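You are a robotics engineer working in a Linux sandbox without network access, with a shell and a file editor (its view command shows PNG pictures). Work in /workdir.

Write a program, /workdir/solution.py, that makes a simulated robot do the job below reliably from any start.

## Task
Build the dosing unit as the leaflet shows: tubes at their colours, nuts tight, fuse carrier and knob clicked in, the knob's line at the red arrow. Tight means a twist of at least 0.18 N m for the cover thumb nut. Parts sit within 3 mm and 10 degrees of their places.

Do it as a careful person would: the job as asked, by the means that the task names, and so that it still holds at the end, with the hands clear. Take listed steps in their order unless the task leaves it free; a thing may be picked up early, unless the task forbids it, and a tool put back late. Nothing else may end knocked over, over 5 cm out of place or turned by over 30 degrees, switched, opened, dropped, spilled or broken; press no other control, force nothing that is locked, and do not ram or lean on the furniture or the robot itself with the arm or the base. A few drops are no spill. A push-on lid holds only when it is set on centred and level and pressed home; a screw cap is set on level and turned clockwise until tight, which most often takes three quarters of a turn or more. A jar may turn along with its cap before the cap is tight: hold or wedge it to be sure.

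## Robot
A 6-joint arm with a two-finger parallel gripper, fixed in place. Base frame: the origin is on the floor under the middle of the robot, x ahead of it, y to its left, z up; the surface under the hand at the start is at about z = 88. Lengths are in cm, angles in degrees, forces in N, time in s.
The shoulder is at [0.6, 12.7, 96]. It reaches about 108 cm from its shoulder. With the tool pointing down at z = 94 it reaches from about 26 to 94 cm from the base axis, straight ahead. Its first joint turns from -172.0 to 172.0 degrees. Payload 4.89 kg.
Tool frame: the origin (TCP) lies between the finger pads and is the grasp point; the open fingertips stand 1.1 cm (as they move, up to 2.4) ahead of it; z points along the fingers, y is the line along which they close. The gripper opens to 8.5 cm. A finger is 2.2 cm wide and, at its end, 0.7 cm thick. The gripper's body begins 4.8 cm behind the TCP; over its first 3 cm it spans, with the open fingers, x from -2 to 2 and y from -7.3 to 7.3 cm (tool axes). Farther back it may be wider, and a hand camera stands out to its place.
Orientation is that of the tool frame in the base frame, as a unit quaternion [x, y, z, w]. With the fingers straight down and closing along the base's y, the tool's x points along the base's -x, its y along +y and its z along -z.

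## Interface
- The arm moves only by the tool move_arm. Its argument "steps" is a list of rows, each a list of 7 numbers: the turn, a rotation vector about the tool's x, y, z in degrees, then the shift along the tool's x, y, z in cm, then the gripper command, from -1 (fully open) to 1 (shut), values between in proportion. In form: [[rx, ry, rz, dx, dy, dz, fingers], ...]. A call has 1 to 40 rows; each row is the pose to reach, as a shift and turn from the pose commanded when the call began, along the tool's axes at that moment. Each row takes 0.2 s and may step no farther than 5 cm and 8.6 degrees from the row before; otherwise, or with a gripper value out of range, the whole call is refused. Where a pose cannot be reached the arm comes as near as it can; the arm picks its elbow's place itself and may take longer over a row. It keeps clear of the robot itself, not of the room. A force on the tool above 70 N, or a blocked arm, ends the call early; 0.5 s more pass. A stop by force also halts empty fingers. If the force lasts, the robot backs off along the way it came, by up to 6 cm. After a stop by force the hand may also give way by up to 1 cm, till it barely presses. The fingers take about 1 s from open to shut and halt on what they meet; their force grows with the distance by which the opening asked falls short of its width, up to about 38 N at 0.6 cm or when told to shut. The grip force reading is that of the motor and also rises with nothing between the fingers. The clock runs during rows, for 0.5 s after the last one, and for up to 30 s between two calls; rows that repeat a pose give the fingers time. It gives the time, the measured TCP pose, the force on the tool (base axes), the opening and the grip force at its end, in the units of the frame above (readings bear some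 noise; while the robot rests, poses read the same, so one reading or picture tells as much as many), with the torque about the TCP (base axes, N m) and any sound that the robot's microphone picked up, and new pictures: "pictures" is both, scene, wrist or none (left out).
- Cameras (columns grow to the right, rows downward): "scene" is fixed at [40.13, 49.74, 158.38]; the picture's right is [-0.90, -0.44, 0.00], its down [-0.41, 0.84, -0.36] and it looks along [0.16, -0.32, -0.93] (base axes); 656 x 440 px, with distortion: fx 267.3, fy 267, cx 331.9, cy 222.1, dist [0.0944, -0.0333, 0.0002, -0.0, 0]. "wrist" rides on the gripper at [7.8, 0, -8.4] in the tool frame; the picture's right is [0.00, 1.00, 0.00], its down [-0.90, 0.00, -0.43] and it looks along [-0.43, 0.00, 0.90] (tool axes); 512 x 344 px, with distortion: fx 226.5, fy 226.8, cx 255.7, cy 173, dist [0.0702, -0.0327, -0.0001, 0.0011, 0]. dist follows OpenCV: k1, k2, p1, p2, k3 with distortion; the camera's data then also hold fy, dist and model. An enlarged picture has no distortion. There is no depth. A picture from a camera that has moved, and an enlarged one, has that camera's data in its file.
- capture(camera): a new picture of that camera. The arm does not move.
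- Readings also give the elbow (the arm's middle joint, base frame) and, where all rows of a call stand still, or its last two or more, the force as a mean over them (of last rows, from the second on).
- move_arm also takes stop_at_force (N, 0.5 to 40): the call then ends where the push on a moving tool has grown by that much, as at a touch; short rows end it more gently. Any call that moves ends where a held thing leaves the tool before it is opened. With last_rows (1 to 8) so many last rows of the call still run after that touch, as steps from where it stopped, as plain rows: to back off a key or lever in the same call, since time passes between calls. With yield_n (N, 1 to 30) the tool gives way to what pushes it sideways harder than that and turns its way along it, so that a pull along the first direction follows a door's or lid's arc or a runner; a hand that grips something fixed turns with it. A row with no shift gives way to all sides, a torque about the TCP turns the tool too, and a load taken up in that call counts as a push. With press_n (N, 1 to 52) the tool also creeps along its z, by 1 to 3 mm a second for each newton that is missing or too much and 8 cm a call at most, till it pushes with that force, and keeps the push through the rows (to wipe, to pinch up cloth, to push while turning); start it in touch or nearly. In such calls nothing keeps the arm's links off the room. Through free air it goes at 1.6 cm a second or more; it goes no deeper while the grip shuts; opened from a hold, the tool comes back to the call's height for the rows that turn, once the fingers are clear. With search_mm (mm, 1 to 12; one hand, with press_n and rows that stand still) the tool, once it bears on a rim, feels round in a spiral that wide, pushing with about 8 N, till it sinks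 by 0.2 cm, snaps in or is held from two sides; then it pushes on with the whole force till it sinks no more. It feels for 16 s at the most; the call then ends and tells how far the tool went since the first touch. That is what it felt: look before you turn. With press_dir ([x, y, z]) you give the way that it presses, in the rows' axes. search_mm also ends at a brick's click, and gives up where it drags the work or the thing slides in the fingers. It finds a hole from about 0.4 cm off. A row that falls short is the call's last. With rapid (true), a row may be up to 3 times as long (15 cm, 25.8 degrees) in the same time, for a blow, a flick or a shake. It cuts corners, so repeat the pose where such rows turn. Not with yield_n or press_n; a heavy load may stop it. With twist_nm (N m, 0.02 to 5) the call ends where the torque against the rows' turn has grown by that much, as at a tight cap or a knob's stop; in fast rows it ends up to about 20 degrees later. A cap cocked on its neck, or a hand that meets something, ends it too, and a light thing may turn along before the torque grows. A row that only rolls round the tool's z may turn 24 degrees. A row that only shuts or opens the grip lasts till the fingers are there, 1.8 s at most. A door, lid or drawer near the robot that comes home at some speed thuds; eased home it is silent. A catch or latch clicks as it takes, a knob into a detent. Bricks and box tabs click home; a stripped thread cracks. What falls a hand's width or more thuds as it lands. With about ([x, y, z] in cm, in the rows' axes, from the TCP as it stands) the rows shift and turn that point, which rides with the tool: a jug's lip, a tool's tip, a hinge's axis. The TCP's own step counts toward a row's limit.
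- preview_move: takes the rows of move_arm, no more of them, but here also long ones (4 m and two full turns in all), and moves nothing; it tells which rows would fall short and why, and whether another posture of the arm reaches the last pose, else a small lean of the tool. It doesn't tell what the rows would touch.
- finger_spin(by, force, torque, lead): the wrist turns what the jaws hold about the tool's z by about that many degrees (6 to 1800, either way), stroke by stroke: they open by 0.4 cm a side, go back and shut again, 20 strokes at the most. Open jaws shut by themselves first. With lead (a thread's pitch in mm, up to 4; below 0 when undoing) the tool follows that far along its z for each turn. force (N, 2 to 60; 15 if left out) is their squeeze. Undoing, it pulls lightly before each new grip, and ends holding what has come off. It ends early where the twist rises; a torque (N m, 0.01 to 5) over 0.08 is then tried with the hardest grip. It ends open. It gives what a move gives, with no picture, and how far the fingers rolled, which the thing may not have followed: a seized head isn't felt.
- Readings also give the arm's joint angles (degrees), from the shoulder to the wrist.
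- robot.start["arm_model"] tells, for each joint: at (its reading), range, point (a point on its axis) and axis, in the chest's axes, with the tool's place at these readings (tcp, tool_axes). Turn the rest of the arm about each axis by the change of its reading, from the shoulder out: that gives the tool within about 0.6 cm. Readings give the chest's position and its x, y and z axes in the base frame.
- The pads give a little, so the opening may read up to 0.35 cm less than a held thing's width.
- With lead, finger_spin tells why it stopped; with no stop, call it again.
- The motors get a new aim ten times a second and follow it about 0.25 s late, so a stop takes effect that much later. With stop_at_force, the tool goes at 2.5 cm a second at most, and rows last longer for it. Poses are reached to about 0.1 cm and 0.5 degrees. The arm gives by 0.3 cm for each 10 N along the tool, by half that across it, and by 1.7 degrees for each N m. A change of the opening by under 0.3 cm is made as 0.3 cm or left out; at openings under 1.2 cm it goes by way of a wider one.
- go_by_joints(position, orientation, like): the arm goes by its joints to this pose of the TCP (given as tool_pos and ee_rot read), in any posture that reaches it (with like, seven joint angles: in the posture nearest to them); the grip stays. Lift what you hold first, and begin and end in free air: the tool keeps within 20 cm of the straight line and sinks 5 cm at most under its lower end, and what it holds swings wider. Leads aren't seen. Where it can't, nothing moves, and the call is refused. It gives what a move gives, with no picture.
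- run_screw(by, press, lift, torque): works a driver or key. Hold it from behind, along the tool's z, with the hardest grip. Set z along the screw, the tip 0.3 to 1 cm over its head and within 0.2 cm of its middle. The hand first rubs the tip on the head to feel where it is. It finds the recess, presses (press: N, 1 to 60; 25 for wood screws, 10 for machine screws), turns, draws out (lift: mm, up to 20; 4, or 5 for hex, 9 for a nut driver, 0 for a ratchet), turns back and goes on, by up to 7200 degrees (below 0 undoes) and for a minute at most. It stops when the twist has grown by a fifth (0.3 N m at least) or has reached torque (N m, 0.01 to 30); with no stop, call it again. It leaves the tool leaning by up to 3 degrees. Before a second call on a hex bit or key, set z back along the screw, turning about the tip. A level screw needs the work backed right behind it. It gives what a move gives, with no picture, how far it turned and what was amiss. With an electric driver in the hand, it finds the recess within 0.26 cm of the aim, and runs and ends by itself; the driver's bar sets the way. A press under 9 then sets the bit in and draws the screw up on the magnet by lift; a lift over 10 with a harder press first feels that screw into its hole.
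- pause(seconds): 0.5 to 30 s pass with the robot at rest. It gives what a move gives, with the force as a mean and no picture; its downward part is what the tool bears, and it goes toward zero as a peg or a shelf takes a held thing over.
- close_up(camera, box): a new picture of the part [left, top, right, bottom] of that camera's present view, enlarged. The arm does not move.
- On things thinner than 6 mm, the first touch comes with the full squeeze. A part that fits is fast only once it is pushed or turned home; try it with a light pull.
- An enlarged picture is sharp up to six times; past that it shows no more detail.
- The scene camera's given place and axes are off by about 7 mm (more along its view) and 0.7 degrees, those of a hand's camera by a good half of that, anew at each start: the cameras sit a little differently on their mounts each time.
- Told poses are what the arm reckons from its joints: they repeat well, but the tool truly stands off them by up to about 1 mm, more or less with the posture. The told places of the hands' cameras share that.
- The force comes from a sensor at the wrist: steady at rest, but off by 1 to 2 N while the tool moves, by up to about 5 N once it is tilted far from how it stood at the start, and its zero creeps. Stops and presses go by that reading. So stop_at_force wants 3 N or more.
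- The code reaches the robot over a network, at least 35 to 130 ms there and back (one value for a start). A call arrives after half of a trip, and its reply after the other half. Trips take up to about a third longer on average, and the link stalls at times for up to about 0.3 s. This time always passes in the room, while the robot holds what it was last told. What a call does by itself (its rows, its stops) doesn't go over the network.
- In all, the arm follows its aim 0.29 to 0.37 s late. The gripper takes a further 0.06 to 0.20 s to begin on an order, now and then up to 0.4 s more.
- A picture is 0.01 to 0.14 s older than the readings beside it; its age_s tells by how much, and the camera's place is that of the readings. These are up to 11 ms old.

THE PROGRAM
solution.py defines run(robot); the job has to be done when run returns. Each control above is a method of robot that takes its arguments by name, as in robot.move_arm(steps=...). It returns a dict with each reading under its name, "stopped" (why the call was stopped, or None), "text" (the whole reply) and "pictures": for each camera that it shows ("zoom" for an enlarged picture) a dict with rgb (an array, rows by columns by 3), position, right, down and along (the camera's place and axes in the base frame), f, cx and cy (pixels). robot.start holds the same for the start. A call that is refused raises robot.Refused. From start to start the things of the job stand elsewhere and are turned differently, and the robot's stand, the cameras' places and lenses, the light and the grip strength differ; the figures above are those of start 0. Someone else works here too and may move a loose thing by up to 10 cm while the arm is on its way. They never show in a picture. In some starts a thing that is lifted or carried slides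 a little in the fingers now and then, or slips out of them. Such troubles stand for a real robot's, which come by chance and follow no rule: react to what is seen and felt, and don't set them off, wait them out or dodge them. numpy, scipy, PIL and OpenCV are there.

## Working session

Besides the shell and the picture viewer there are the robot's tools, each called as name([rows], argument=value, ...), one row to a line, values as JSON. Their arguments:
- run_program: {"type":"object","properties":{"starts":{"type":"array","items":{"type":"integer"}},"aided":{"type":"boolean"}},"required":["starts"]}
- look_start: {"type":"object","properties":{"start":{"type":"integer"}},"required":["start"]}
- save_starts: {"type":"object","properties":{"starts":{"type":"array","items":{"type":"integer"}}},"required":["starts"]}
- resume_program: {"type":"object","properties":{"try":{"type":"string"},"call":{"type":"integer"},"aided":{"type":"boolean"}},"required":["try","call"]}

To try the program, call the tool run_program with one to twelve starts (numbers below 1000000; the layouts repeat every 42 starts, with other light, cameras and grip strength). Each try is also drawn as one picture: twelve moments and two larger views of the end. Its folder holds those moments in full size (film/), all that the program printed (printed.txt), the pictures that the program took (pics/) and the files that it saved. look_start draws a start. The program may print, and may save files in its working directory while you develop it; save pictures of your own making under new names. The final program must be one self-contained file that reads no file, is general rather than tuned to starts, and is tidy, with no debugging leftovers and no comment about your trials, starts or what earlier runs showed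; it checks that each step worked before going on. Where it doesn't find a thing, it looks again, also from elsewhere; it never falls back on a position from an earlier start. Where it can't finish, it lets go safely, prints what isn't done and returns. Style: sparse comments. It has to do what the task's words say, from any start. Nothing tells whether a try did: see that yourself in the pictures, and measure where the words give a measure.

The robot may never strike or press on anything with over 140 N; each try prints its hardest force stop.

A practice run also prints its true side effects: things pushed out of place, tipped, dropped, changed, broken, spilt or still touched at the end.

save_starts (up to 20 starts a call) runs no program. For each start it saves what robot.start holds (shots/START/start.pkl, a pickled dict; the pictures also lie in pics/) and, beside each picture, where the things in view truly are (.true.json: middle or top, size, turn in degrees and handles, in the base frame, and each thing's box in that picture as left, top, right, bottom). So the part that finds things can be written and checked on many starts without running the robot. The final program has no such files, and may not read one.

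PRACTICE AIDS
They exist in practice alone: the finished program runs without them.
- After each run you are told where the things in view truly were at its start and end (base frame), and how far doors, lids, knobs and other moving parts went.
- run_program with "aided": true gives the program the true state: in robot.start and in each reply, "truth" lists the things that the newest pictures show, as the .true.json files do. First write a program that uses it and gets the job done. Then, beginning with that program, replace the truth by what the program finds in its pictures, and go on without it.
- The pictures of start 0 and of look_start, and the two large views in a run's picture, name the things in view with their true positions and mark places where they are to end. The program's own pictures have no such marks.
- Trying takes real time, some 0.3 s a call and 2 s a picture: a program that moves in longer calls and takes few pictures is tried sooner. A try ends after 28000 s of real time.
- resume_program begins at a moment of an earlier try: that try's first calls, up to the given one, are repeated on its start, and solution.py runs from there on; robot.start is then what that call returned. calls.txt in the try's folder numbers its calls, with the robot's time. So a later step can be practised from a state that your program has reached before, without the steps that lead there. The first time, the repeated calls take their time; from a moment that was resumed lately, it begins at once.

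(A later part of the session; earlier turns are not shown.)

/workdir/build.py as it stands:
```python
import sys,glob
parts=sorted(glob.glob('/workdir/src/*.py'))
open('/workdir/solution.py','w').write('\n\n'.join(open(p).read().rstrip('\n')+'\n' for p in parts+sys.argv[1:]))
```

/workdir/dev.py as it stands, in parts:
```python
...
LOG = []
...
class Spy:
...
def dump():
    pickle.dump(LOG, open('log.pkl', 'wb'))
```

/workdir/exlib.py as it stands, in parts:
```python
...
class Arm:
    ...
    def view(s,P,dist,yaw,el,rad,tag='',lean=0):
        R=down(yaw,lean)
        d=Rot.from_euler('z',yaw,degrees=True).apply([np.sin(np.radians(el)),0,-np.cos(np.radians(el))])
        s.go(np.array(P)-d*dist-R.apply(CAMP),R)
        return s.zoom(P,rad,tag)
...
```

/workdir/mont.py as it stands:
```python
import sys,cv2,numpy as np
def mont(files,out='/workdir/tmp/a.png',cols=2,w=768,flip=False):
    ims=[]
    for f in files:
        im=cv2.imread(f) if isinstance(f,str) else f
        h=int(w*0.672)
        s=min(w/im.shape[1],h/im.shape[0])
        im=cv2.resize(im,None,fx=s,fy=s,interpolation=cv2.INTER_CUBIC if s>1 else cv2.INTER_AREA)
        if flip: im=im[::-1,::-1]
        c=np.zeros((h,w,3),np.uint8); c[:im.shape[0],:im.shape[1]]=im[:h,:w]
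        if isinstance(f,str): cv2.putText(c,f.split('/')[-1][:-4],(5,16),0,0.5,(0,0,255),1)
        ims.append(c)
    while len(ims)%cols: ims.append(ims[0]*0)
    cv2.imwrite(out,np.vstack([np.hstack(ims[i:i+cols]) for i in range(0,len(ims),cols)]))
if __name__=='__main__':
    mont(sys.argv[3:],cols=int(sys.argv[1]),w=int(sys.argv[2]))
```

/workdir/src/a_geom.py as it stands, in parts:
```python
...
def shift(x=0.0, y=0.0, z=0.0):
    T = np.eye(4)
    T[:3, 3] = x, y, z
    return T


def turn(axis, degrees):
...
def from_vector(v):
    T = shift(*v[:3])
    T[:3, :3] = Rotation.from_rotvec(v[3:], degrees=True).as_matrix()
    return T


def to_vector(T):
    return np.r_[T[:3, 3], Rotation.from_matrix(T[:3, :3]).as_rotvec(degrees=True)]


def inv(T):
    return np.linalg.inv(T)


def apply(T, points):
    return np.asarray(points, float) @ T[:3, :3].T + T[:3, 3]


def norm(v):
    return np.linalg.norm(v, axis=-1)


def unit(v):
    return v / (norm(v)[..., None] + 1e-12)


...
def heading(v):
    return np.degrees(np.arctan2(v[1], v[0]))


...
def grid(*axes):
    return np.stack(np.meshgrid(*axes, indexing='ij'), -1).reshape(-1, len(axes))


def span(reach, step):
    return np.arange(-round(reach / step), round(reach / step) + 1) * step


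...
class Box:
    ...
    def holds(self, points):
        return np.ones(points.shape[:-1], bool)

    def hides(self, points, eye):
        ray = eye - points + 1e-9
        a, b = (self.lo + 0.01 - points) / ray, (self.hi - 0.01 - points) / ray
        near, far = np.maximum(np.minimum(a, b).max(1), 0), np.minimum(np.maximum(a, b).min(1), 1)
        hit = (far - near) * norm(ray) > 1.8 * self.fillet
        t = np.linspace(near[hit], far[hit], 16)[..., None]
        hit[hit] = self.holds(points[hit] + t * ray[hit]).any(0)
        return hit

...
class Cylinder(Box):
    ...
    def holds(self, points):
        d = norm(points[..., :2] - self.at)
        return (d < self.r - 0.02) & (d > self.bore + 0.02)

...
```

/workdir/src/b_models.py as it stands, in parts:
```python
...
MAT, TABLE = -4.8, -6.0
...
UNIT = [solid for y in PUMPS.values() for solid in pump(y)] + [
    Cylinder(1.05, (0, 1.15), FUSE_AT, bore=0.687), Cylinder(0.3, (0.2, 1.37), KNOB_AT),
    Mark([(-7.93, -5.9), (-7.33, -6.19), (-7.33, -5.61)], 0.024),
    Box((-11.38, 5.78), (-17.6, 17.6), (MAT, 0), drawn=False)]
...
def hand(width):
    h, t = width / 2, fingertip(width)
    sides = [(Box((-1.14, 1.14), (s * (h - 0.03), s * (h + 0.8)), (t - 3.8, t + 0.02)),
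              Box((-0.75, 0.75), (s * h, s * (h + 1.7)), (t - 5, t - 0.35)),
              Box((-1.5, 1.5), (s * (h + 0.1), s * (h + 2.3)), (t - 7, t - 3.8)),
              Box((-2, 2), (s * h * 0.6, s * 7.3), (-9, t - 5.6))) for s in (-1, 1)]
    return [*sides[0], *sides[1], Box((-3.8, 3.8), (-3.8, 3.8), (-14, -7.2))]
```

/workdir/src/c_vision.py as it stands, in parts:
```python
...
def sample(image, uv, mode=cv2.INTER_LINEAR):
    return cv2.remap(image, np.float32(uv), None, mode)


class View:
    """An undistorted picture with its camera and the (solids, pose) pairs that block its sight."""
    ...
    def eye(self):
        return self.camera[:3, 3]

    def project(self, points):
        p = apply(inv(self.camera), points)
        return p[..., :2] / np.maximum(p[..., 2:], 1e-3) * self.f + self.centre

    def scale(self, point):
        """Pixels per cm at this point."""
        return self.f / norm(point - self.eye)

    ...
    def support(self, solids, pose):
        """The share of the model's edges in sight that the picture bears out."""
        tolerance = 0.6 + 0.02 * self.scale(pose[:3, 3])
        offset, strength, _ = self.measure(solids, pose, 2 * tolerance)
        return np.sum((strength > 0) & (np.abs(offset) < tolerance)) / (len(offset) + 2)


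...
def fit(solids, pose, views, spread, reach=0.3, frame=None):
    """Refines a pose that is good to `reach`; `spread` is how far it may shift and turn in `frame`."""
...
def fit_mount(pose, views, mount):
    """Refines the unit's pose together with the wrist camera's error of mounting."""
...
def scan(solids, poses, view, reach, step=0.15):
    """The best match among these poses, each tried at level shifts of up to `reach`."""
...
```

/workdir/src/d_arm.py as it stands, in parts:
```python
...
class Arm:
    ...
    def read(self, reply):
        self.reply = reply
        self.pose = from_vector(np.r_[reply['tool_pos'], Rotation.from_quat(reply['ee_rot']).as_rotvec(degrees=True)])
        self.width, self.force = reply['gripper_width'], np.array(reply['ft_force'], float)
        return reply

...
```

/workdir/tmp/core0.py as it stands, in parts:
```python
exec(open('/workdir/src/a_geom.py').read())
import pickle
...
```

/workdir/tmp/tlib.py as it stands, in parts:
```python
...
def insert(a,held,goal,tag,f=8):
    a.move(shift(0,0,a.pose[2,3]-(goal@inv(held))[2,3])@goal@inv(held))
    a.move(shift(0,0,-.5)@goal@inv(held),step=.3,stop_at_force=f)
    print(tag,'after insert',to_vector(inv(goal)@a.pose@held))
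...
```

View /workdir/tmp/a.png

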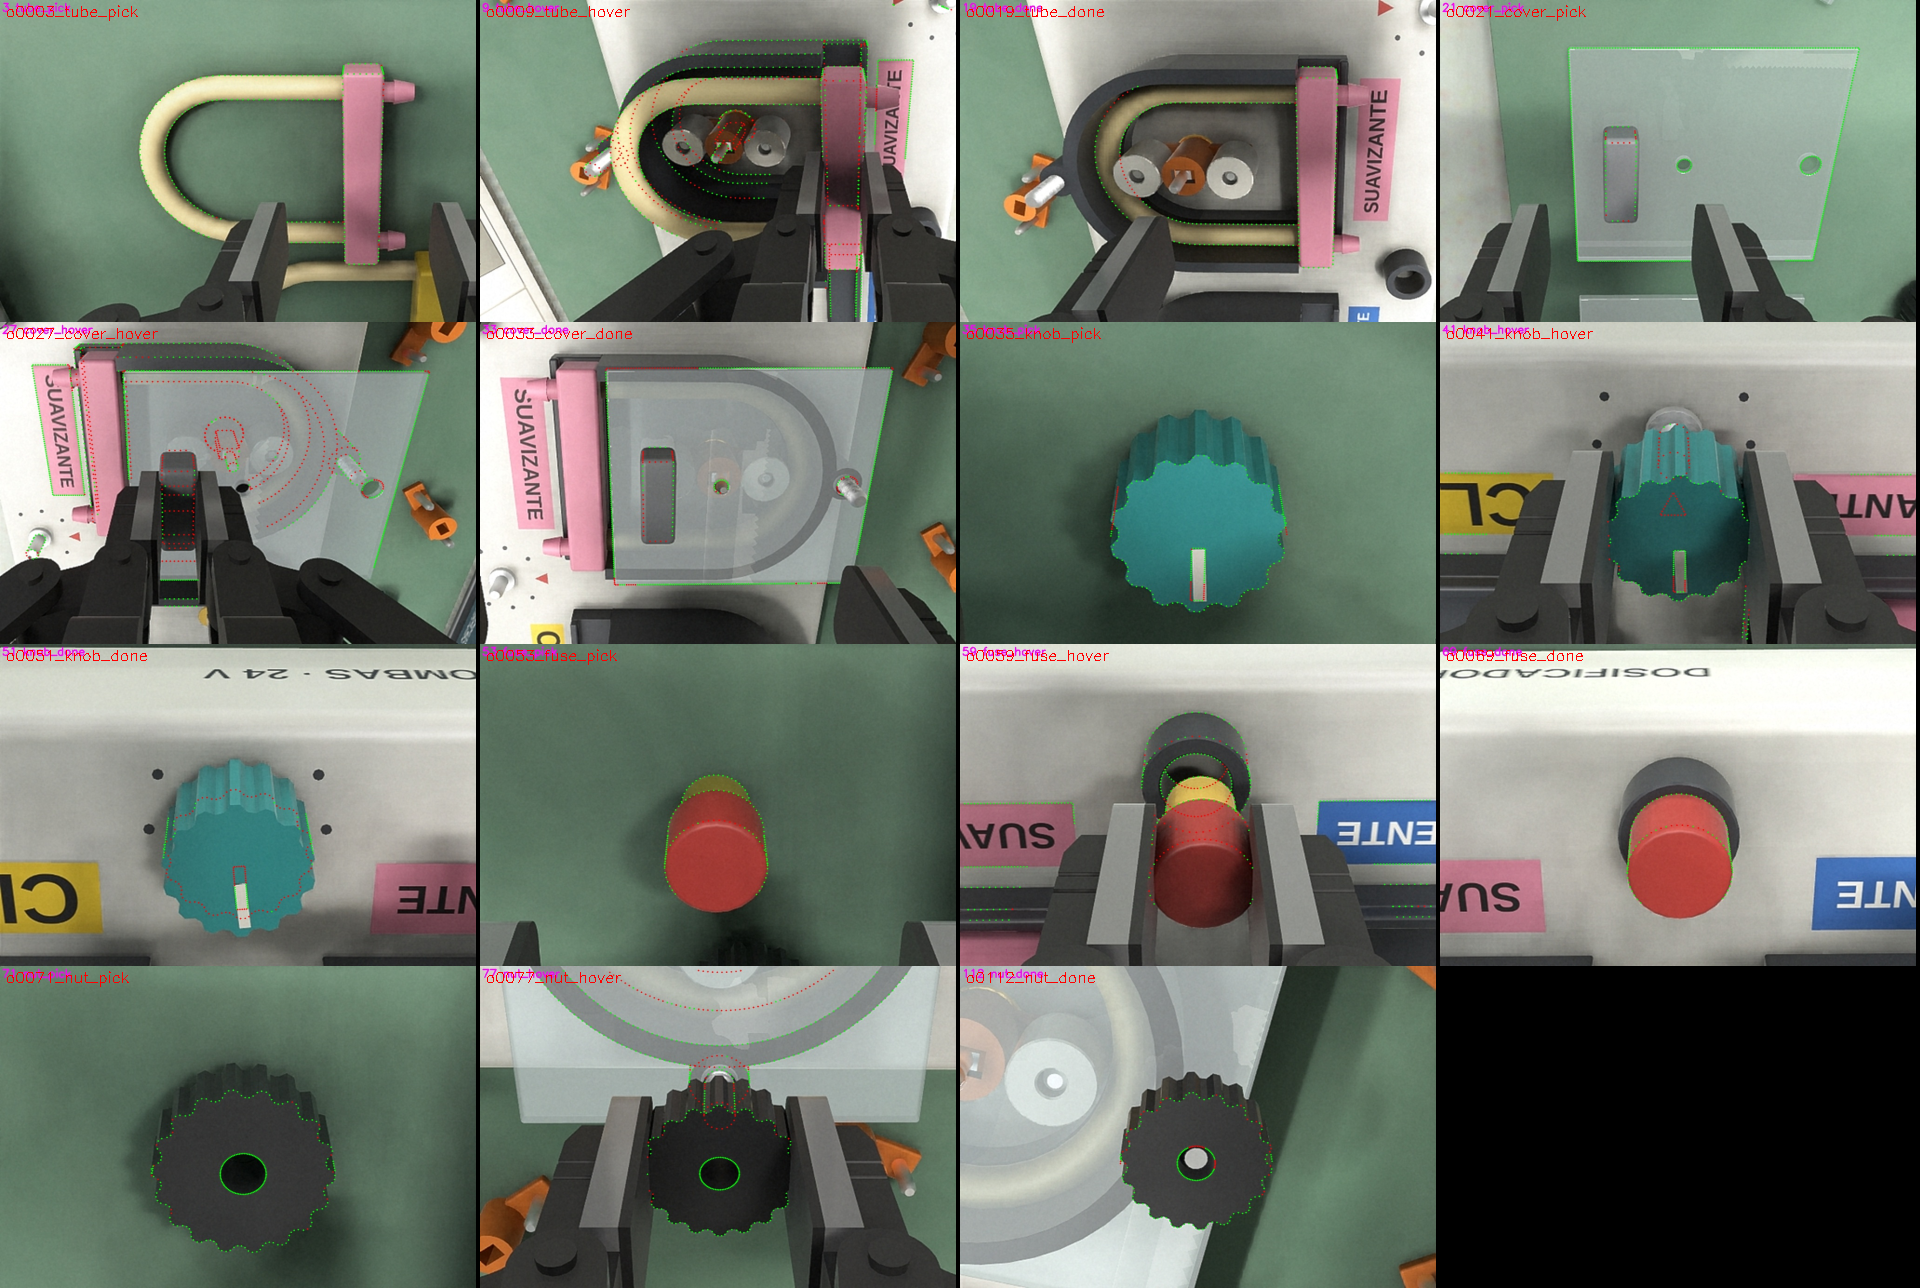

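```bash
cd /workdir && cat >> src/c_vision.py <<'EOF'


def spot_unit(view, height):
    """Where the dark pump housings on their light case match the picture best."""
    cell = 0.5
    xs, ys = np.arange(-10.5, 5.1, cell), span(17, cell)
    plan = grid(xs, ys, [0.5])
    dark = sum(s.contains(plan) for s in UNIT if isinstance(s, Box)) > 0
    template = cv2.GaussianBlur(np.float32(~dark).reshape(len(xs), -1), (0, 0), 1.2)
    axis = span(110, cell)
    floor, grey, found = grid(axis, axis, [1]), view.smooth.mean(2), []
    for yaw in range(-90, 91, 5):
        frame = shift(z=height) @ turn('z', yaw)
        image = sample(grey, view.project(apply(frame, floor)).reshape(len(axis), -1, 2))
        score = cv2.matchTemplate(cv2.GaussianBlur(image, (0, 0), 0.8), template, cv2.TM_CCOEFF_NORMED)
        score[cv2.matchTemplate(np.float32(image == 0), np.ones_like(template), cv2.TM_CCORR) > 0.2 * template.size] = 0
        i, j = np.unravel_index(score.argmax(), score.shape)
        found.append((score[i, j], frame @ shift(axis[i] - xs[0], axis[j] - ys[0])))
    return max(found, key=lambda f: f[0])
EOF
python - <<'EOF'
s=open('/workdir/src/a_geom.py').read()
s=s.replace("""    def hides(self, points, eye):
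        ray = eye""","""    def contains(self, points):
        return ((points > self.lo) & (points < self.hi)).all(-1) & self.holds(points)

    def hides(self, points, eye):
        ray = eye""")
open('/workdir/src/a_geom.py','w').write(s)
EOF
cat > load.py <<'EOF'
import glob,sys
sys.path.insert(0,'/workdir'); sys.path.insert(0,'/workdir/tmp')
for _p in sorted(glob.glob('/workdir/src/*.py'))+['/workdir/dev.py']:
    exec(compile(open(_p).read(),_p,'exec'))
from mont import mont
def undist(p):
    K=np.array([[p['f'],0,p['cx']],[0,p['fy'],p['cy']],[0,0,1]]); K2=K.copy(); K2[1,1]=p['f']
    return {**p,'rgb':cv2.undistort(p['rgb'],K,np.array(p['dist']),None,K2)}
def true_unit(s):
    from lay2 import frame
    R,o,t,a=frame(s%42)
    return shift(*o,94)@turn('z',a)@shift(-3.55,2.04)
def toolT(e):
    T=shift(*e['p']); T[:3,:3]=Rotation.from_quat(e['q']).as_matrix(); return T
EOF
cat > tmp/t.py <<'EOF'
exec(open('/workdir/load.py').read())
from lay2 import frame
for s in list(range(44))+[84]:
    st=pickle.load(open(f'shots/{s}/start.pkl','rb')); R,o,t,a=frame(s); U=shift(*o,94)@turn('z',a)@shift(-3.55,2.04)
    out=[]
    for c in ('scene','wrist'):
        sc,p=spot_unit(View(undist(st['pictures'][c])),94); out.append(f"{c} {sc:.2f} {to_vector(inv(U)@p)[[0,1,5]].round(1)}")
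    print(s,to_vector(U)[[0,1,5]].round(1),*out,apply(inv(U),st['tool_pos']).round(),st['chest position'],[x['foot_top_z'] for x in t if x['name'].startswith('det')])
EOF
time python tmp/t.py
```

```text
0 [68.4 12.   0. ] scene 0.71 [0.  0.5 0. ] wrist 0.47 [-1.5 -0.   0. ] [-30.  16.  30.] [0.0, 0.0, 96.0] [[89.0, 90.9]]
1 [39.9 56.9 45. ] scene 0.76 [ 0. -1. -0.] wrist 0.62 [-1.  1. -0.] [-25.  20.  24.] [-0.0, 0.0, 96.0] [[89.0, 90.9]]
2 [54.  42.7 45. ] scene 0.70 [ 0.6 -1.  -0. ] wrist 0.64 [-0.4 -0.  -0. ] [-22.  11.  23.] [-0.02, -0.02, 95.99] [[89.0, 90.9]]
3 [54.  42.7 45. ] scene 0.75 [ 0.1 -1.  -0. ] wrist 0.69 [-0.4  0.5 -0. ] [-27.  -9.  28.] [0.0, -0.0, 96.01] [[89.0, 90.9]]
4 [68.5  2.   0. ] scene 0.67 [ 0.  1. -0.] wrist 0.44 [-0.5 -0.5 -0. ] [-32.  31.  30.] [0.0, -0.01, 96.0] [[89.0, 90.9]]
5 [54.  42.7 45. ] scene 0.75 [ 1.1  1.  -0. ] wrist 0.73 [ 0.1 -0.  -0. ] [-14.   8.  28.] [0.01, -0.01, 96.0] [[89.0, 90.9]]
6 [ 42.7 -47.  -45. ] scene 0.75 [0.6 0.  0. ] wrist 0.46 [ 0.1 12.   0. ] [-23.  28.  30.] [0.0, -0.01, 95.98] [[89.0, 90.9]]
7 [73.4 -3.   0. ] scene 0.65 [ 0. -0.  0.] wrist 0.38 [ -4.5  33.  -90. ] [-39.  35.  31.] [0.01, 0.01, 96.01] [[89.0, 90.9]]
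8 [54.  49.8 45. ] scene 0.72 [ 0.1 -0.6 -0. ] wrist 0.62 [-0.4 -0.1 -0. ] [-26.  10.  26.] [-0.0, 0.01, 95.99] [[89.0, 90.9]]
9 [68.5 -3.   0. ] scene 0.68 [-0.5 -0.5 -0. ] wrist 0.61 [-0.5 -0.5 -0. ] [-24. -18.  29.] [0.0, -0.01, 95.99] [[89.0, 90.9]]
10 [ 63.9 -32.9 -45. ] scene 0.76 [0.  0.1 0. ] wrist 0.41 [-1.  12.1  0. ] [-36.  13.  25.] [-0.01, -0.0, 95.99] [[89.0, 90.9]]
11 [50.5 53.3 45. ] scene 0.76 [-0.9 -0.  -0. ] wrist 0.59 [-0.9 -0.  -0. ] [-35.  -9.  31.] [0.01, -0.01, 95.99] [[89.0, 90.9]]
12 [ 46.3 -57.6 -45. ] scene 0.78 [ 0. -0.  0.] wrist 0.34 [ -2.  -12.5   0. ] [-37. -21.  19.] [-0.0, -0.01, 96.0] [[89.0, 90.9]]
13 [ 56.9 -39.9 -45. ] scene 0.75 [ 0. -1.  0.] wrist 0.52 [ 0.  11.5  0. ] [-33.  20.  32.] [-0.0, -0.0, 96.0] [[89.0, 90.9]]
14 [ 46.3 -57.6 -45. ] scene 0.78 [0.5 0.5 0. ] wrist 0.35 [  5.2 -28.   85. ] [-36. -34.  22.] [-0.02, -0.0, 96.0] [[89.0, 90.9]]
15 [57.6 39.2 45. ] scene 0.69 [-1.5  0.5 -0. ] wrist 0.43 [-3.2 24.3 15. ] [-15.  29.  22.] [0.02, -0.02, 96.02] [[89.0, 90.9]]
16 [68.5 -8.   0. ] scene 0.61 [ 0.5  1.  -0. ] wrist 0.71 [-0.5 -0.5 -0. ] [-13.  -6.  26.] [-0.0, 0.01, 96.0] [[89.0, 90.9]]
17 [68.5  2.   0. ] scene 0.66 [ 0.5 -0.5 -0. ] wrist 0.66 [-0.5 -0.5 -0. ] [-16. -21.  28.] [0.0, -0.03, 96.0] [[89.0, 90.9]]
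18 [ 42.7 -54.  -45. ] scene 0.75 [1.1 1.5 0. ] wrist 0.36 [-27.   79.4   5. ] [-32.  37.  29.] [-0.01, -0.0, 95.99] [[89.0, 90.9]]
19 [73.5 -3.   0. ] scene 0.63 [ 0.5  0.5 -0. ] wrist 0.55 [-1.5 -0.  -0. ] [-28.  15.  30.] [0.0, 0.0, 96.0] [[89.0, 90.9]]
20 [ 49.8 -47.  -45. ] scene 0.77 [-1. -0.  0.] wrist 0.71 [ 0.  -0.5  0. ] [-16. -12.  28.] [-0.0, 0.01, 95.99] [[89.0, 90.9]]
21 [ 49.8 -54.  -45. ] scene 0.77 [ 0.6 -0.6  0. ] wrist 0.65 [-0.4  0.4  0. ] [-25.  17.  31.] [0.01, 0.01, 96.01] [[89.0, 90.9]]
22 [68.5  2.   0. ] scene 0.67 [ 0.   1.5 -0. ] wrist 0.68 [ 0. -0. -0.] [-15.  13.  26.] [-0.0, -0.01, 96.0] [[89.0, 90.9]]
23 [61.1 35.7 45. ] scene 0.70 [-1.   2.4 -0. ] wrist 0.47 [ -1.  -11.6  -0. ] [-34. -15.  28.] [0.0, 0.0, 95.99] [[89.0, 90.9]]
24 [63.5  2.   0. ] scene 0.68 [ 0.   0.5 -0. ] wrist 0.56 [-1. -0. -0.] [-21.  12.  28.] [-0.0, -0.01, 96.0] [[89.0, 90.9]]
25 [ 32.1 -57.6 -45. ] scene 0.76 [-0.4 -1.5  0. ] wrist 0.36 [-16.6 -11.3  10. ] [-21. -47.  19.] [0.0, 0.0, 96.0] [[89.0, 90.9]]
26 [ 68.5 -18.    0. ] scene 0.74 [ 0.5  1.5 -0. ] wrist 0.37 [-2.6  0.1  5. ] [-37. -18.  22.] [-0.0, -0.03, 95.99] [[89.0, 90.9]]
27 [ 73.5 -18.    0. ] scene 0.74 [-0.5 -1.  -0. ] wrist 0.53 [-1. -0. -0.] [-26.  19.  29.] [-0.01, 0.0, 96.0] [[89.0, 90.9]]
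28 [54.  42.7 45. ] scene 0.73 [-0.4  1.5 -0. ] wrist 0.41 [ -0.4 -12.5  -0. ] [-35. -25.  30.] [0.0, 0.0, 96.0] [[89.0, 90.9]]
29 [68.5 -8.   0. ] scene 0.67 [-1.   1.5 -0. ] wrist 0.41 [ 0.  11.5 -0. ] [-27.  42.  28.] [-0.01, -0.0, 95.98] [[89.0, 90.9]]
30 [ 49.8 -54.1 -45. ] scene 0.79 [0.5 0.5 0. ] wrist 0.66 [-0.5  0.5  0. ] [-24.  -6.  25.] [0.0, -0.02, 95.99] [[89.0, 90.9]]
31 [ 49.8 -47.  -45. ] scene 0.73 [ 0.  -0.5  0. ] wrist 0.34 [-29.4  78.7   5. ] [-35.  38.  27.] [-0.0, -0.01, 96.0] [[89.0, 90.9]]
32 [61.1 42.7 45. ] scene 0.68 [ 0.6 -0.5 -0. ] wrist 0.65 [ 0.6 -0.  -0. ] [-30.   7.  29.] [-0.02, 0.01, 96.01] [[89.0, 90.9]]
33 [68.5 12.   0. ] scene 0.65 [-0.5 -0.  -0. ] wrist 0.64 [ 0.5 -0.  -0. ] [-21.  18.  26.] [-0.01, -0.0, 96.0] [[89.0, 90.9]]
34 [64.7 39.2 45. ] scene 0.74 [-1.   0.5 -0. ] wrist 0.45 [-1. 13. -0.] [-21.  37.  24.] [0.02, -0.01, 96.0] [[89.0, 90.9]]
35 [ 56.9 -39.9 -45. ] scene 0.77 [ 0.5 -1.   0. ] wrist 0.68 [ 0.  -0.5  0. ] [-16. -12.  23.] [-0.0, 0.0, 96.01] [[89.0, 90.9]]
36 [57.6 46.3 45. ] scene 0.72 [ 0.5  1.  -0. ] wrist 0.37 [ 16.5  32.7 -70. ] [-38.  36.  27.] [-0.01, 0.0, 95.99] [[89.0, 90.9]]
37 [ 42.7 -54.  -45. ] scene 0.74 [0.6 0.5 0. ] wrist 0.47 [ 0.1 11.5  0. ] [-16.  25.  30.] [0.01, -0.01, 95.98] [[89.0, 90.9]]
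38 [47.  49.8 45. ] scene 0.75 [-0.5 -0.  -0. ] wrist 0.51 [-0.5  0.5 -0. ] [-24.  32.  22.] [-0.01, 0.01, 95.99] [[89.0, 90.9]]
39 [78.5 -8.   0. ] scene 0.70 [-0.5 -0.  -0. ] wrist 0.55 [ 0.  -0.5 -0. ] [-22.  14.  26.] [-0.01, -0.0, 96.01] [[89.0, 90.9]]
40 [ 46.3 -50.5 -45. ] scene 0.74 [1.  1.4 0. ] wrist 0.50 [ 0.  11.9  0. ] [-16.  22.  26.] [-0.01, 0.01, 96.0] [[89.0, 90.9]]
41 [54.  49.8 45. ] scene 0.72 [ 1.1 -0.6 -0. ] wrist 0.70 [-0.4 -0.1 -0. ] [-26.  -2.  31.] [0.0, 0.0, 95.99] [[89.0, 90.9]]
42 [68.4 12.   0. ] scene 0.70 [2. 2. 0.] wrist 0.72 [ 0. -0.  0.] [-20. -16.  31.] [0.01, 0.0, 95.99] [[89.0, 90.9]]
43 [39.9 56.9 45. ] scene 0.75 [-1.  -0.5 -0. ] wrist 0.69 [ 0. -0. -0.] [-13.  -7.  22.] [-0.01, 0.01, 95.99] [[89.0, 90.9]]
84 [68.4 12.   0. ] scene 0.69 [ 1. -1.  0.] wrist 0.37 [-11.  16.   0.] [-29.  28.  24.] [0.0, -0.0, 96.0] [[89.0, 90.9]]
real	1m9.161s
user	2m0.859s
sys	0m15.177s
```

```bash
cd /workdir && cat > src/d_arm.py <<'EOF'
# ---------------------------------------------------------------- the arm

SHOULDER = np.array([6.0, 0.0, 96.0])
OPEN = 8.5


def down(position, yaw, lean=0.0):
    """The tool pointing down, leaning towards `yaw`, which is where its camera looks."""
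    return shift(*position) @ turn('z', yaw) @ turn('y', 180 - lean)


def posture(poses):
    """For tool poses: the arm's spare reach, its last joint's angle, and the middles of its wrist joints."""
    x, z = poses[..., :3, 0], poses[..., :3, 2]
    wrist = poses[..., :3, 3] - 24.2 * z
    out = wrist - SHOULDER
    swing = np.arctan2(out[..., 1], out[..., 0]) - np.arcsin(13.33 / np.maximum(norm(out[..., :2]), 14))
    side = np.stack([-np.sin(swing), np.cos(swing), 0 * swing], -1)
    link = unit(np.cross(z, side))
    joints = np.stack([wrist, wrist - 10 * link, wrist - 10 * link - 13.33 * side], -2)
    roll = np.degrees(np.arctan2((np.cross(x, link) * z).sum(-1), -(link * x).sum(-1)))
    return 81.7 - norm(joints[..., 2, :] - SHOULDER), roll, joints


class Arm:
    def __init__(self, robot):
        self.robot, self.mount, self.asked = robot, np.eye(4), OPEN
        self.read(robot.start)
        self.lens = View(robot.capture(camera='wrist')['pictures']['wrist'])
        self.camera = inv(self.pose) @ self.lens.told

    def read(self, reply):
        self.reply = reply
        self.pose = from_vector(np.r_[reply['tool_pos'], Rotation.from_quat(reply['ee_rot']).as_rotvec(degrees=True)])
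        self.width, self.roll = reply['gripper_width'], reply['joint angles'][-1]
        return reply

    def send(self, steps, **options):
        """Runs steps of shift and turn; tells whether nothing stopped them."""
        fingers = float(np.clip(1 - 2 * self.asked / OPEN, -1, 1))
        rows = [[*np.roll(step, 3).tolist(), fingers] for step in steps]
        return not self.read(self.robot.move_arm(steps=rows, **options))['stopped']

    def move(self, *goals, width=None, step=4.5, degrees=8.0, rest=0, **options):
        """Moves in straight lines through the goals; tells whether nothing stopped it."""
        self.asked = self.asked if width is None else width
        goals = list(goals) or [self.pose]
        while goals:
            path, last = [], self.pose
            while goals and len(path) < 36:
                v = to_vector(inv(last) @ goals[0])
                n = int(max(norm(v[:3]) / step, norm(v[3:]) / degrees)) + 1
                path += [last @ from_vector(v * (k + 1) / n) for k in range(n)]
                if len(path) <= 36:
                    last = goals.pop(0)
            path = path[:36]
            if not self.send([to_vector(inv(self.pose) @ pose) for pose in path + path[-1:] * rest], **options):
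                return False
            if norm(self.pose[:3, 3] - path[-1][:3, 3]) > 2.5:
                return False
        return True

    def look(self, point=None, radius=None, blockers=(), box=None):
        """A picture from the wrist, enlarged about a point if one is given."""
        size = self.lens.size
        if point is not None:
            self.lens.camera = self.pose @ self.camera @ self.mount
            half = size * np.clip(radius * self.lens.scale(point) / size[1], 1 / 12, 1 / 2)
            middle = np.clip(self.lens.project(point), half, size - half)
            box = np.r_[middle - half, middle + half]
        reply = self.robot.close_up(camera='wrist', box=[float(v) for v in ((0, 0, *size) if box is None else box)])
        return View(reply['pictures']['zoom'], self.mount, [(hand(self.width), self.pose), *blockers])

    def overview(self):
        height, width = self.robot.start['pictures']['scene']['rgb'].shape[:2]
        return View(self.robot.close_up(camera='scene', box=[0, 0, width, height])['pictures']['zoom'])
EOF
cat > tmp/survey1.py <<'EOF'
class Job:
    def __init__(self, robot):
        self.arm = Arm(robot)
    def find_unit(self):
        arm = self.arm
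        score, guess = spot_unit(arm.overview(), 88 - TABLE)
        arm.move(guess @ down((-7, 0, 15), 0), rest=1)
        views = [arm.look()]
        s2, guess = spot_unit(views[0], 88 - TABLE)
        guess = scan(UNIT, [guess @ turn('z', a) for a in span(4, 1)], views[0], 1.5)[0][1]
        guess = fit(UNIT, guess, views, [1, 1, 1, .5, .5, 2], 0.6)
        print(score, s2, to_vector(guess), views[0].support(UNIT, guess))
        guess = shift(*guess[:3, 3]) @ turn('z', heading(guess[:, 0]))
        for at, yaw, lean in (((-4.5, 7, 13), -70, 25), ((-3, 0, 12), 0, -15), ((-4.5, -7, 13), 70, 25)):
            arm.move(guess @ down(at, yaw, lean), rest=2)
            views.append(arm.look())
        self.unit, arm.mount = fit_mount(guess, views, arm.mount)
        print('unit', to_vector(self.unit), 'mount', to_vector(arm.mount), [round(v.support(UNIT, self.unit), 2) for v in views])
def run(robot):
    job = Job(Spy(robot)); a = job.arm
    try:
        job.find_unit(); U = job.unit
        for x, y in ((-28, -30), (-12, -32), (7, -38), (7, -14), (7, 12), (7, 36), (-12, 32), (-28, 30), (-28, 0)):
            T = U @ down((x + 7.7, y, 12), 0)
            while posture(T)[0] < 1.5: T = shift(*(-0.5 * unit(T[:2, 3] - SHOULDER[:2]))) @ T
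            a.move(T, rest=1)
            a.look(); a.look(box=(0, 0, 292, 196)); a.look(box=(220, 0, 512, 196))
        LOG.append(dict(unit=U, mount=a.mount))
    finally:
        dump()
        print('\n' * 1500, to_vector(U), to_vector(a.mount))
EOF
python build.py dev.py tmp/survey1.py && cat > tmp/t.py <<'EOF'
exec(open('/workdir/load.py').read())
L7=pickle.load(open('runs/007_start0/log.pkl','rb'))
for e in L7[:5]+L7[10:]:
    sp,roll,j=posture(toolT(e)); el=np.radians(e['j'][3]); print(round(sp,2),round(81.7-np.sqrt(42.5**2+39.2**2+2*42.5*39.2*np.cos(el)),2),round(roll,1),e['j'][6])
EOF
python tmp/t.py
```

```text
32.43 32.4 8.4 8.3
32.32 32.35 -81.6 -81.7
32.32 32.35 -81.6 -81.7
32.35 32.4 98.4 98.4
56.22 56.26 8.0 7.9
37.69 37.65 -1.6 -1.7
12.2 12.2 -1.0 -1.1
18.31 18.31 107.4 107.5
23.92 23.93 -111.4 -111.6
14.25 14.26 -17.3 -17.4
13.05 13.08 -26.3 -26.3
10.2 10.19 -33.1 -33.2
12.16 12.17 18.5 18.6
21.0 20.99 5.9 5.8
10.37 10.36 24.8 24.8
29.67 29.67 15.7 15.7
```

run_program(starts=[1,7,11,18], aided=true)

```text
start 1: the program ran to its end; ended at 39 s after 46 calls; force stops 0; side effects: none; picture: runs/011_start1/film.png
truly, at the start (base frame, cm): pump rotor middle [41.4, 76.7, 90.2], turned 25.0 degrees; pump roller middle [17.5, 66.7, 90.0], turned -45.0 degrees; pump roller middle [38.0, 74.4, 90.0], turned 16.0 degrees; detergent tube cartridge middle [26.1, 91.3, 90.0], turned -135.0 degrees; pump cover middle [57.6, 19.1, 89.7], turned 12.0 degrees; pump rotor middle [47.4, 70.7, 90.2], turned 55.0 degrees; pump roller middle [25.4, 79.4, 90.0], turned 48.0 degrees; pump roller middle [31.1, 80.5, 90.0], turned 144.0 degrees; softener tube cartridge middle [10.5, 75.7, 90.0], turned -135.0 degrees; pump cover middle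 [68.7, 29.2, 90.0], turned 149.0 degrees; pump rotor middle [60.6, 59.0, 90.2], turned 31.0 degrees; pump roller middle [45.3, 66.4, 90.0], turned -131.0 degrees; pump roller middle [35.9, 78.4, 90.0], turned 102.0 degrees; bleach tube cartridge middle [18.3, 83.5, 90.0], turned -135.0 degrees; pump cover middle [75.5, 46.6, 90.0], turned -18.0 degrees; cover thumb nut middle [58.9, 43.6, 89.9], turned -45.0 degrees
truly, at the end (base frame, cm): pump rotor middle [41.4, 76.7, 90.2], turned 25.0 degrees; pump roller middle [17.5, 66.7, 90.0], turned -45.0 degrees; pump roller middle [38.0, 74.4, 90.0], turned 16.0 degrees; detergent tube cartridge middle [26.1, 91.3, 90.0], turned -135.0 degrees; pump cover middle [57.6, 19.1, 89.7], turned 12.0 degrees; pump rotor middle [47.4, 70.7, 90.2], turned 55.0 degrees; pump roller middle [25.4, 79.4, 90.0], turned 48.0 degrees; pump roller middle [31.1, 80.5, 90.0], turned 144.0 degrees; softener tube cartridge middle [10.5, 75.7, 90.0], turned -135.0 degrees; pump cover middle [68.7, 29.2, 90.0], turned 149.0 degrees; pump rotor middle [60.6, 59.0, 90.2], turned 31.0 degrees; pump roller middle [45.3, 66.4, 90.0], turned -131.0 degrees; pump roller middle [35.9, 78.4, 90.0], turned 102.0 degrees; bleach tube cartridge middle [18.3, 83.5, 90.0], turned -135.0 degrees; pump cover middle [75.5, 46.6, 90.0], turned -18.0 degrees; cover thumb nut middle [58.9, 43.6, 89.9], turned -45.0 degrees
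3, 0.0, 50.4, 89.1, 90.1, 28.7]
  #36 (0.7s) close_up {'camera': 'wrist'} 
  #37 (0.4s) close_up {'camera': 'wrist'} 
  #38 (0.4s) close_up {'camera': 'wrist'} 
  #39 (1.4s) move_arm {'steps': 5} time_s: 35.8 | tool_pos: [4.29, 63.63, 106.09] | ft_force: [0.0, -0.1, 0.1] | wrist_torque: [0.02, 0.01, 0.04] | gripper_width: 8.52 | grasp_force: 0.0 | joint angles: [79.4, 18.5, 0.0, 80.4, 99.0, 90.0, 34.3]
  #40 (0.4s) close_up {'camera': 'wrist'} 
  #41 (0.5s) close_up {'camera': 'wrist'} 
  #42 (0.4s) close_up {'camera': 'wrist'} 
  #43 (1.9s) move_arm {'steps': 8} time_s: 38.4 | tool_pos: [25.6, 42.56, 105.75] | ft_force: [-0.4, -0.1, 0.5] | wrist_torque: [0.0, -0.05, 0.02] | gripper_width: 8.52 | grasp_force: 0.1 | joint angles: [48.5, -4.7, 0.0, 107.1, 102.5, 89.7, 3.3]
  #44 (0.5s) close_up {'camera': 'wrist'} 
  #45 (0.4s) close_up {'camera': 'wrist'} 
  #46 (0.4s) close_up {'camera': 'wrist'} 

















































































































































































































































































































































































































































































































































































































































































































































































































































































































































































































































































































































































































































































































































































































































































































































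










 [39.912 56.954 93.995  0.225 -0.166 45.228] [-0.263  0.497 -0.18   0.023  0.284  0.281]

start 7: the program ran to its end; ended at 40 s after 46 calls; force stops 0; side effects: none; picture: runs/011_start7/film.png
truly, at the start (base frame, cm): pump rotor middle [86.0, 9.9, 90.2], turned 157.0 degrees; pump roller middle [64.5, 19.8, 90.0], turned -90.0 degrees; pump roller middle [69.5, 19.8, 90.0], turned -90.0 degrees; detergent tube cartridge middle [88.0, 31.1, 90.0], turned 180.0 degrees; pump cover middle [60.3, -40.4, 89.9], turned 68.0 degrees; pump rotor middle [86.1, -1.5, 90.2], turned 53.0 degrees; pump roller middle [89.3, 21.0, 90.0], turned 141.0 degrees; pump roller middle [80.3, 22.1, 90.0], turned -112.0 degrees; softener tube cartridge middle [66.0, 31.1, 90.0], turned 180.0 degrees; pump cover middle [77.0, -35.8, 90.0], turned 0.0 degrees; pump rotor middle [83.7, -17.7, 90.2], turned 96.0 degrees; pump roller middle [84.6, 15.6, 90.0], turned -120.0 degrees; pump roller middle [88.5, 16.0, 90.0], turned -173.0 degrees; bleach tube cartridge middle [77.0, 31.1, 90.0], turned 180.0 degrees; pump cover middle [93.3, -36.2, 89.9], turned -67.0 degrees; cover thumb nut middle [77.5, -25.8, 89.9], turned -90.0 degrees
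truly, at the end (base frame, cm): pump rotor middle [86.0, 9.9, 90.2], turned 157.0 degrees; pump roller middle [64.5, 19.8, 90.0], turned -90.0 degrees; pump roller middle [69.5, 19.8, 90.0], turned -90.0 degrees; detergent tube cartridge middle [88.0, 31.1, 90.0], turned 180.0 degrees; pump cover middle [60.3, -40.4, 89.9], turned 68.0 degrees; pump rotor middle [86.1, -1.5, 90.2], turned 53.0 degrees; pump roller middle [89.3, 21.0, 90.0], turned 141.0 degrees; pump roller middle [80.3, 22.1, 90.0], turned -112.0 degrees; softener tube cartridge middle [66.0, 31.1, 90.0], turned 180.0 degrees; pump cover middle [77.0, -35.8, 90.0], turned 0.0 degrees; pump rotor middle [83.7, -17.7, 90.2], turned 96.0 degrees; pump roller middle [84.6, 15.6, 90.0], turned -120.0 degrees; pump roller middle [88.5, 16.0, 90.0], turned -173.0 degrees; bleach tube cartridge middle [77.0, 31.1, 90.0], turned 180.0 degrees; pump cover middle [93.3, -36.2, 89.9], turned -67.0 degrees; cover thumb nut middle [77.5, -25.8, 89.9], turned -90.0 degrees
0.0, 68.8, 95.8, 90.2, 13.9]
  #36 (0.7s) close_up {'camera': 'wrist'} 
  #37 (0.3s) close_up {'camera': 'wrist'} 
  #38 (0.4s) close_up {'camera': 'wrist'} 
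  #39 (1.3s) move_arm {'steps': 5} time_s: 36.1 | tool_pos: [53.3, 26.89, 105.96] | ft_force: [0.4, 0.4, 0.0] | wrist_torque: [-0.05, 0.05, 0.0] | gripper_width: 8.52 | grasp_force: 0.0 | joint angles: [15.5, 5.8, 0.0, 96.2, 102.3, 90.3, 15.4]
  #40 (0.5s) close_up {'camera': 'wrist'} 
  #41 (0.4s) close_up {'camera': 'wrist'} 
  #42 (0.3s) close_up {'camera': 'wrist'} 
  #43 (2.4s) move_arm {'steps': 8} time_s: 39.5 | tool_pos: [53.05, -2.92, 105.86] | ft_force: [-0.1, 0.2, 0.0] | wrist_torque: [-0.02, -0.01, 0.0] | gripper_width: 8.52 | grasp_force: 0.0 | joint angles: [-20.2, -4.2, 0.0, 106.5, 102.3, 89.8, -19.8]
  #44 (0.7s) close_up {'camera': 'wrist'} 
  #45 (0.4s) close_up {'camera': 'wrist'} 
  #46 (0.3s) close_up {'camera': 'wrist'} 




























































































































































































































































































































































































































































































































































































































































































































































































































































































































































































































































































































































































































































































































































































































































































































































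 [73.507 -3.158 94.044 -0.114 -0.252 -0.231] [-0.067  0.331 -0.14   0.464  0.263 -0.016]

start 11: the program ran to its end; ended at 41 s after 46 calls; force stops 0; side effects: none; picture: runs/011_start11/film.png
truly, at the start (base frame, cm): pump rotor middle [51.1, 69.4, 90.2], turned 53.0 degrees; pump roller middle [26.2, 58.9, 88.8], turned -162.0 degrees; pump roller middle [31.6, 66.7, 90.0], turned -45.0 degrees; detergent tube cartridge middle [36.7, 87.7, 90.0], turned -135.0 degrees; pump cover middle [69.0, 15.4, 89.7], turned -131.0 degrees; pump rotor middle [59.7, 64.5, 90.2], turned 143.0 degrees; pump roller middle [45.7, 75.1, 90.0], turned 160.0 degrees; pump roller middle [43.3, 79.2, 90.0], turned 149.0 degrees; softener tube cartridge middle [12.8, 68.2, 89.3], turned -141.0 degrees; pump cover middle [76.2, 32.7, 90.0], turned 45.0 degrees; pump rotor middle [71.7, 51.3, 90.2], turned -30.0 degrees; pump roller middle [45.2, 70.6, 90.0], turned -132.0 degrees; pump roller middle [54.5, 61.9, 90.0], turned -21.0 degrees; bleach tube cartridge middle [28.9, 80.0, 90.0], turned -135.0 degrees; pump cover middle [86.4, 36.9, 90.0], turned 46.0 degrees; cover thumb nut middle [69.5, 40.1, 89.9], turned -45.0 degrees
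truly, at the end (base frame, cm): pump rotor middle [51.1, 69.4, 90.2], turned 53.0 degrees; pump roller middle [26.2, 58.9, 88.8], turned -162.0 degrees; pump roller middle [31.6, 66.7, 90.0], turned -45.0 degrees; detergent tube cartridge middle [36.7, 87.7, 90.0], turned -135.0 degrees; pump rotor middle [59.7, 64.5, 90.2], turned 143.0 degrees; pump roller middle [45.7, 75.1, 90.0], turned 160.0 degrees; pump roller middle [43.3, 79.2, 90.0], turned 149.0 degrees; softener tube cartridge middle [12.8, 68.2, 89.3], turned -141.0 degrees; pump cover middle [76.2, 32.7, 90.0], turned 45.0 degrees; pump rotor middle [71.7, 51.3, 90.2], turned -30.0 degrees; pump roller middle [45.2, 70.6, 90.0], turned -132.0 degrees; pump roller middle [54.5, 61.9, 90.0], turned -21.0 degrees; bleach tube cartridge middle [28.9, 80.0, 90.0], turned -135.0 degrees; pump cover middle [86.4, 36.9, 90.0], turned 46.0 degrees; cover thumb nut middle [69.5, 40.1, 89.9], turned -45.0 degrees; cover thumb nut middle [74.6, 43.8, 89.9], turned 157.0 degrees
35.8, 0.0, 54.7, 90.8, 90.2, 20.8]
  #36 (0.5s) close_up {'camera': 'wrist'} 
  #37 (0.4s) close_up {'camera': 'wrist'} 
  #38 (0.4s) close_up {'camera': 'wrist'} 
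  #39 (2.1s) move_arm {'steps': 5} time_s: 37.8 | tool_pos: [15.01, 60.4, 105.86] | ft_force: [-0.3, 0.1, 0.0] | wrist_torque: [-0.02, -0.04, 0.0] | gripper_width: 8.53 | grasp_force: 0.0 | joint angles: [68.7, 14.7, 0.0, 85.8, 101.1, 89.8, 24.2]
  #40 (0.8s) close_up {'camera': 'wrist'} 
  #41 (0.4s) close_up {'camera': 'wrist'} 
  #42 (0.4s) close_up {'camera': 'wrist'} 
  #43 (2.0s) move_arm {'steps': 8} time_s: 40.7 | tool_pos: [36.25, 38.98, 105.94] | ft_force: [-0.4, 0.6, 0.0] | wrist_torque: [-0.1, -0.08, 0.0] | gripper_width: 8.53 | grasp_force: 0.1 | joint angles: [36.4, -1.3, 0.0, 103.7, 102.7, 89.9, -8.6]
  #44 (0.5s) close_up {'camera': 'wrist'} 
  #45 (0.5s) close_up {'camera': 'wrist'} 
  #46 (0.4s) close_up {'camera': 'wrist'} 




























































































































































































































































































































































































































































































































































































































































































































































































































































































































































































































































































































































































































































































































































































































































































































































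 [50.58  53.333 93.989  0.28  -0.298 44.764] [0.156 0.363 0.272 0.198 0.118 0.076]

start 18: the program ran to its end; ended at 40 s after 46 calls; force stops 0; side effects: none; picture: runs/011_start18/film.png
truly, at the start (base frame, cm): pump rotor middle [56.4, -54.4, 90.2], turned 11.0 degrees; pump roller middle [47.7, -28.6, 88.8], turned 51.0 degrees; pump roller middle [65.1, -40.4, 90.0], turned -59.0 degrees; detergent tube cartridge middle [77.1, -40.2, 90.0], turned 135.0 degrees; pump cover middle [7.6, -71.4, 89.9], turned 129.0 degrees; pump rotor middle [60.8, -59.7, 90.2], turned 83.0 degrees; pump roller middle [59.6, -38.7, 90.0], turned -135.0 degrees; pump roller middle [59.7, -49.2, 90.0], turned 130.0 degrees; softener tube cartridge middle [61.6, -24.7, 90.0], turned 135.0 degrees; pump cover middle [22.1, -79.8, 90.0], turned -45.0 degrees; pump rotor middle [47.6, -62.9, 90.2], turned -63.0 degrees; pump roller middle [62.6, -46.6, 90.0], turned 117.0 degrees; pump roller middle [65.8, -51.8, 90.0], turned -18.0 degrees; bleach tube cartridge middle [69.4, -32.5, 90.0], turned 135.0 degrees; pump cover middle [29.3, -87.0, 90.0], turned -45.0 degrees; cover thumb nut middle [29.5, -73.0, 89.9], turned -135.0 degrees
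truly, at the end (base frame, cm): pump rotor middle [56.4, -54.4, 90.2], turned 11.0 degrees; pump roller middle [47.7, -28.6, 88.8], turned 51.0 degrees; pump roller middle [65.1, -40.4, 90.0], turned -59.0 degrees; detergent tube cartridge middle [77.1, -40.2, 90.0], turned 135.0 degrees; pump cover middle [7.6, -71.4, 89.9], turned 129.0 degrees; pump rotor middle [60.8, -59.7, 90.2], turned 83.0 degrees; pump roller middle [59.6, -38.7, 90.0], turned -135.0 degrees; pump roller middle [59.7, -49.2, 90.0], turned 130.0 degrees; softener tube cartridge middle [61.6, -24.7, 90.0], turned 135.0 degrees; pump cover middle [22.1, -79.8, 90.0], turned -45.0 degrees; pump rotor middle [47.6, -62.9, 90.2], turned -63.0 degrees; pump roller middle [62.6, -46.6, 90.0], turned 117.0 degrees; pump roller middle [65.8, -51.8, 90.0], turned -18.0 degrees; bleach tube cartridge middle [69.4, -32.5, 90.0], turned 135.0 degrees; pump cover middle [29.3, -87.0, 90.0], turned -45.0 degrees; cover thumb nut middle [29.5, -73.0, 89.9], turned -135.0 degrees
 99.8, 89.7, 5.9]
  #36 (0.4s) close_up {'camera': 'wrist'} 
  #37 (0.5s) close_up {'camera': 'wrist'} 
  #38 (0.6s) close_up {'camera': 'wrist'} 
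  #39 (1.4s) move_arm {'steps': 5} time_s: 37.2 | tool_pos: [49.44, -18.5, 105.85] | ft_force: [0.0, -0.3, -0.1] | wrist_torque: [0.04, 0.0, 0.0] | gripper_width: 8.51 | grasp_force: 0.0 | joint angles: [-39.5, -4.1, 0.0, 106.5, 102.5, 90.1, 5.1]
  #40 (0.5s) close_up {'camera': 'wrist'} 
  #41 (0.4s) close_up {'camera': 'wrist'} 
  #42 (0.4s) close_up {'camera': 'wrist'} 
  #43 (2.0s) move_arm {'steps': 8} time_s: 39.8 | tool_pos: [28.38, -39.68, 105.89] | ft_force: [-0.1, 0.2, -0.1] | wrist_torque: [-0.02, -0.02, 0.0] | gripper_width: 8.51 | grasp_force: 0.1 | joint angles: [-77.5, -6.5, 0.0, 108.5, 102.1, 90.2, -32.5]
  #44 (0.4s) close_up {'camera': 'wrist'} 
  #45 (0.4s) close_up {'camera': 'wrist'} 
  #46 (0.4s) close_up {'camera': 'wrist'} 




























































































































































































































































































































































































































































































































































































































































































































































































































































































































































































































































































































































































































































































































































































































































































































































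 [ 42.793 -54.072  93.886  -0.091  -0.133 -44.895] [-0.272 -0.036 -0.199 -0.016 -0.244 -0.122]
```

```bash
cd /workdir; for s in 1 7 11 18; do ls -l --time-style=full-iso runs/011_start$s/printed.txt | cut -c30-; grep -v '^  #' runs/011_start$s/printed.txt | grep . ; grep -o '([0-9.]*s)' runs/011_start$s/printed.txt | tr -d '(s)' | paste -sd+ | python -c "print(eval(input()))"; done; python - <<'EOF'
import pickle
for s in (0,1,7,11,18):
    st=pickle.load(open(f'/workdir/shots/{s}/start.pkl','rb')); print(st['chest position'],st['chest axes'])
EOF
df -h /workdir | tail -1; du -sh runs/011_start1
```

```text
 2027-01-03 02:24:35.071364956 +0000 runs/011_start1/printed.txt
0.768073 0.6119297 [39.578 56.792 93.616 -0.181 -0.125 45.36 ] 0.6540938362465502
unit [39.912 56.954 93.995  0.225 -0.166 45.228] mount [-0.263  0.497 -0.18   0.023  0.284  0.281] [np.float64(0.66), np.float64(0.67), np.float64(0.73), np.float64(0.69)]
 [39.912 56.954 93.995  0.225 -0.166 45.228] [-0.263  0.497 -0.18   0.023  0.284  0.281]
44.89999999999998
 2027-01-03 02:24:40.219364725 +0000 runs/011_start7/printed.txt
0.66075754 0.65482515 [73.467 -3.22  93.883 -0.304 -0.323 -0.335] 0.6574074074074074
unit [73.507 -3.158 94.044 -0.114 -0.252 -0.231] mount [-0.067  0.331 -0.14   0.464  0.263 -0.016] [np.float64(0.64), np.float64(0.62), np.float64(0.74), np.float64(0.7)]
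 [73.507 -3.158 94.044 -0.114 -0.252 -0.231] [-0.067  0.331 -0.14   0.464  0.263 -0.016]
46.39999999999997
 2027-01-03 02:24:40.383364718 +0000 runs/011_start11/printed.txt
0.7709531 0.65424275 [50.471 52.932 94.112  0.134 -0.197 44.823] 0.6407766990291263
unit [50.58  53.333 93.989  0.28  -0.298 44.764] mount [0.156 0.363 0.272 0.198 0.118 0.076] [np.float64(0.67), np.float64(0.56), np.float64(0.73), np.float64(0.67)]
 [50.58  53.333 93.989  0.28  -0.298 44.764] [0.156 0.363 0.272 0.198 0.118 0.076]
47.09999999999998
 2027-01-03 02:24:40.431364715 +0000 runs/011_start18/printed.txt
0.75277907 0.637714 [ 43.153 -53.885  93.684   0.204  -0.07  -44.89 ] 0.7045045045045045
unit [ 42.793 -54.072  93.886  -0.091  -0.133 -44.895] mount [-0.272 -0.036 -0.199 -0.016 -0.244 -0.122] [np.float64(0.7), np.float64(0.65), np.float64(0.75), np.float64(0.73)]
 [ 42.793 -54.072  93.886  -0.091  -0.133 -44.895] [-0.272 -0.036 -0.199 -0.016 -0.244 -0.122]
48.09999999999999
[0.0, 0.0, 96.0] [[1.0, 0.0, 0.0], [0.0, 1.0, 0.0], [0.0, 0.0, 1.0]]
[-0.0, 0.0, 96.0] [[1.0, 0.0, 0.0], [0.0, 1.0, 0.0], [0.0, 0.0, 1.0]]
[0.01, 0.01, 96.01] [[1.0, 0.0, 0.0], [0.0, 1.0, 0.0], [0.0, 0.0, 1.0]]
[0.01, -0.01, 95.99] [[1.0, 0.0, 0.0], [0.0, 1.0, 0.0], [0.0, 0.0, 1.0]]
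[-0.01, -0.0, 95.99] [[1.0, 0.0, 0.0], [0.0, 1.0, 0.0], [0.0, 0.0, 1.0]]
/dev/vda        252G  1.8G   80G   3% /
30M	runs/011_start1
```

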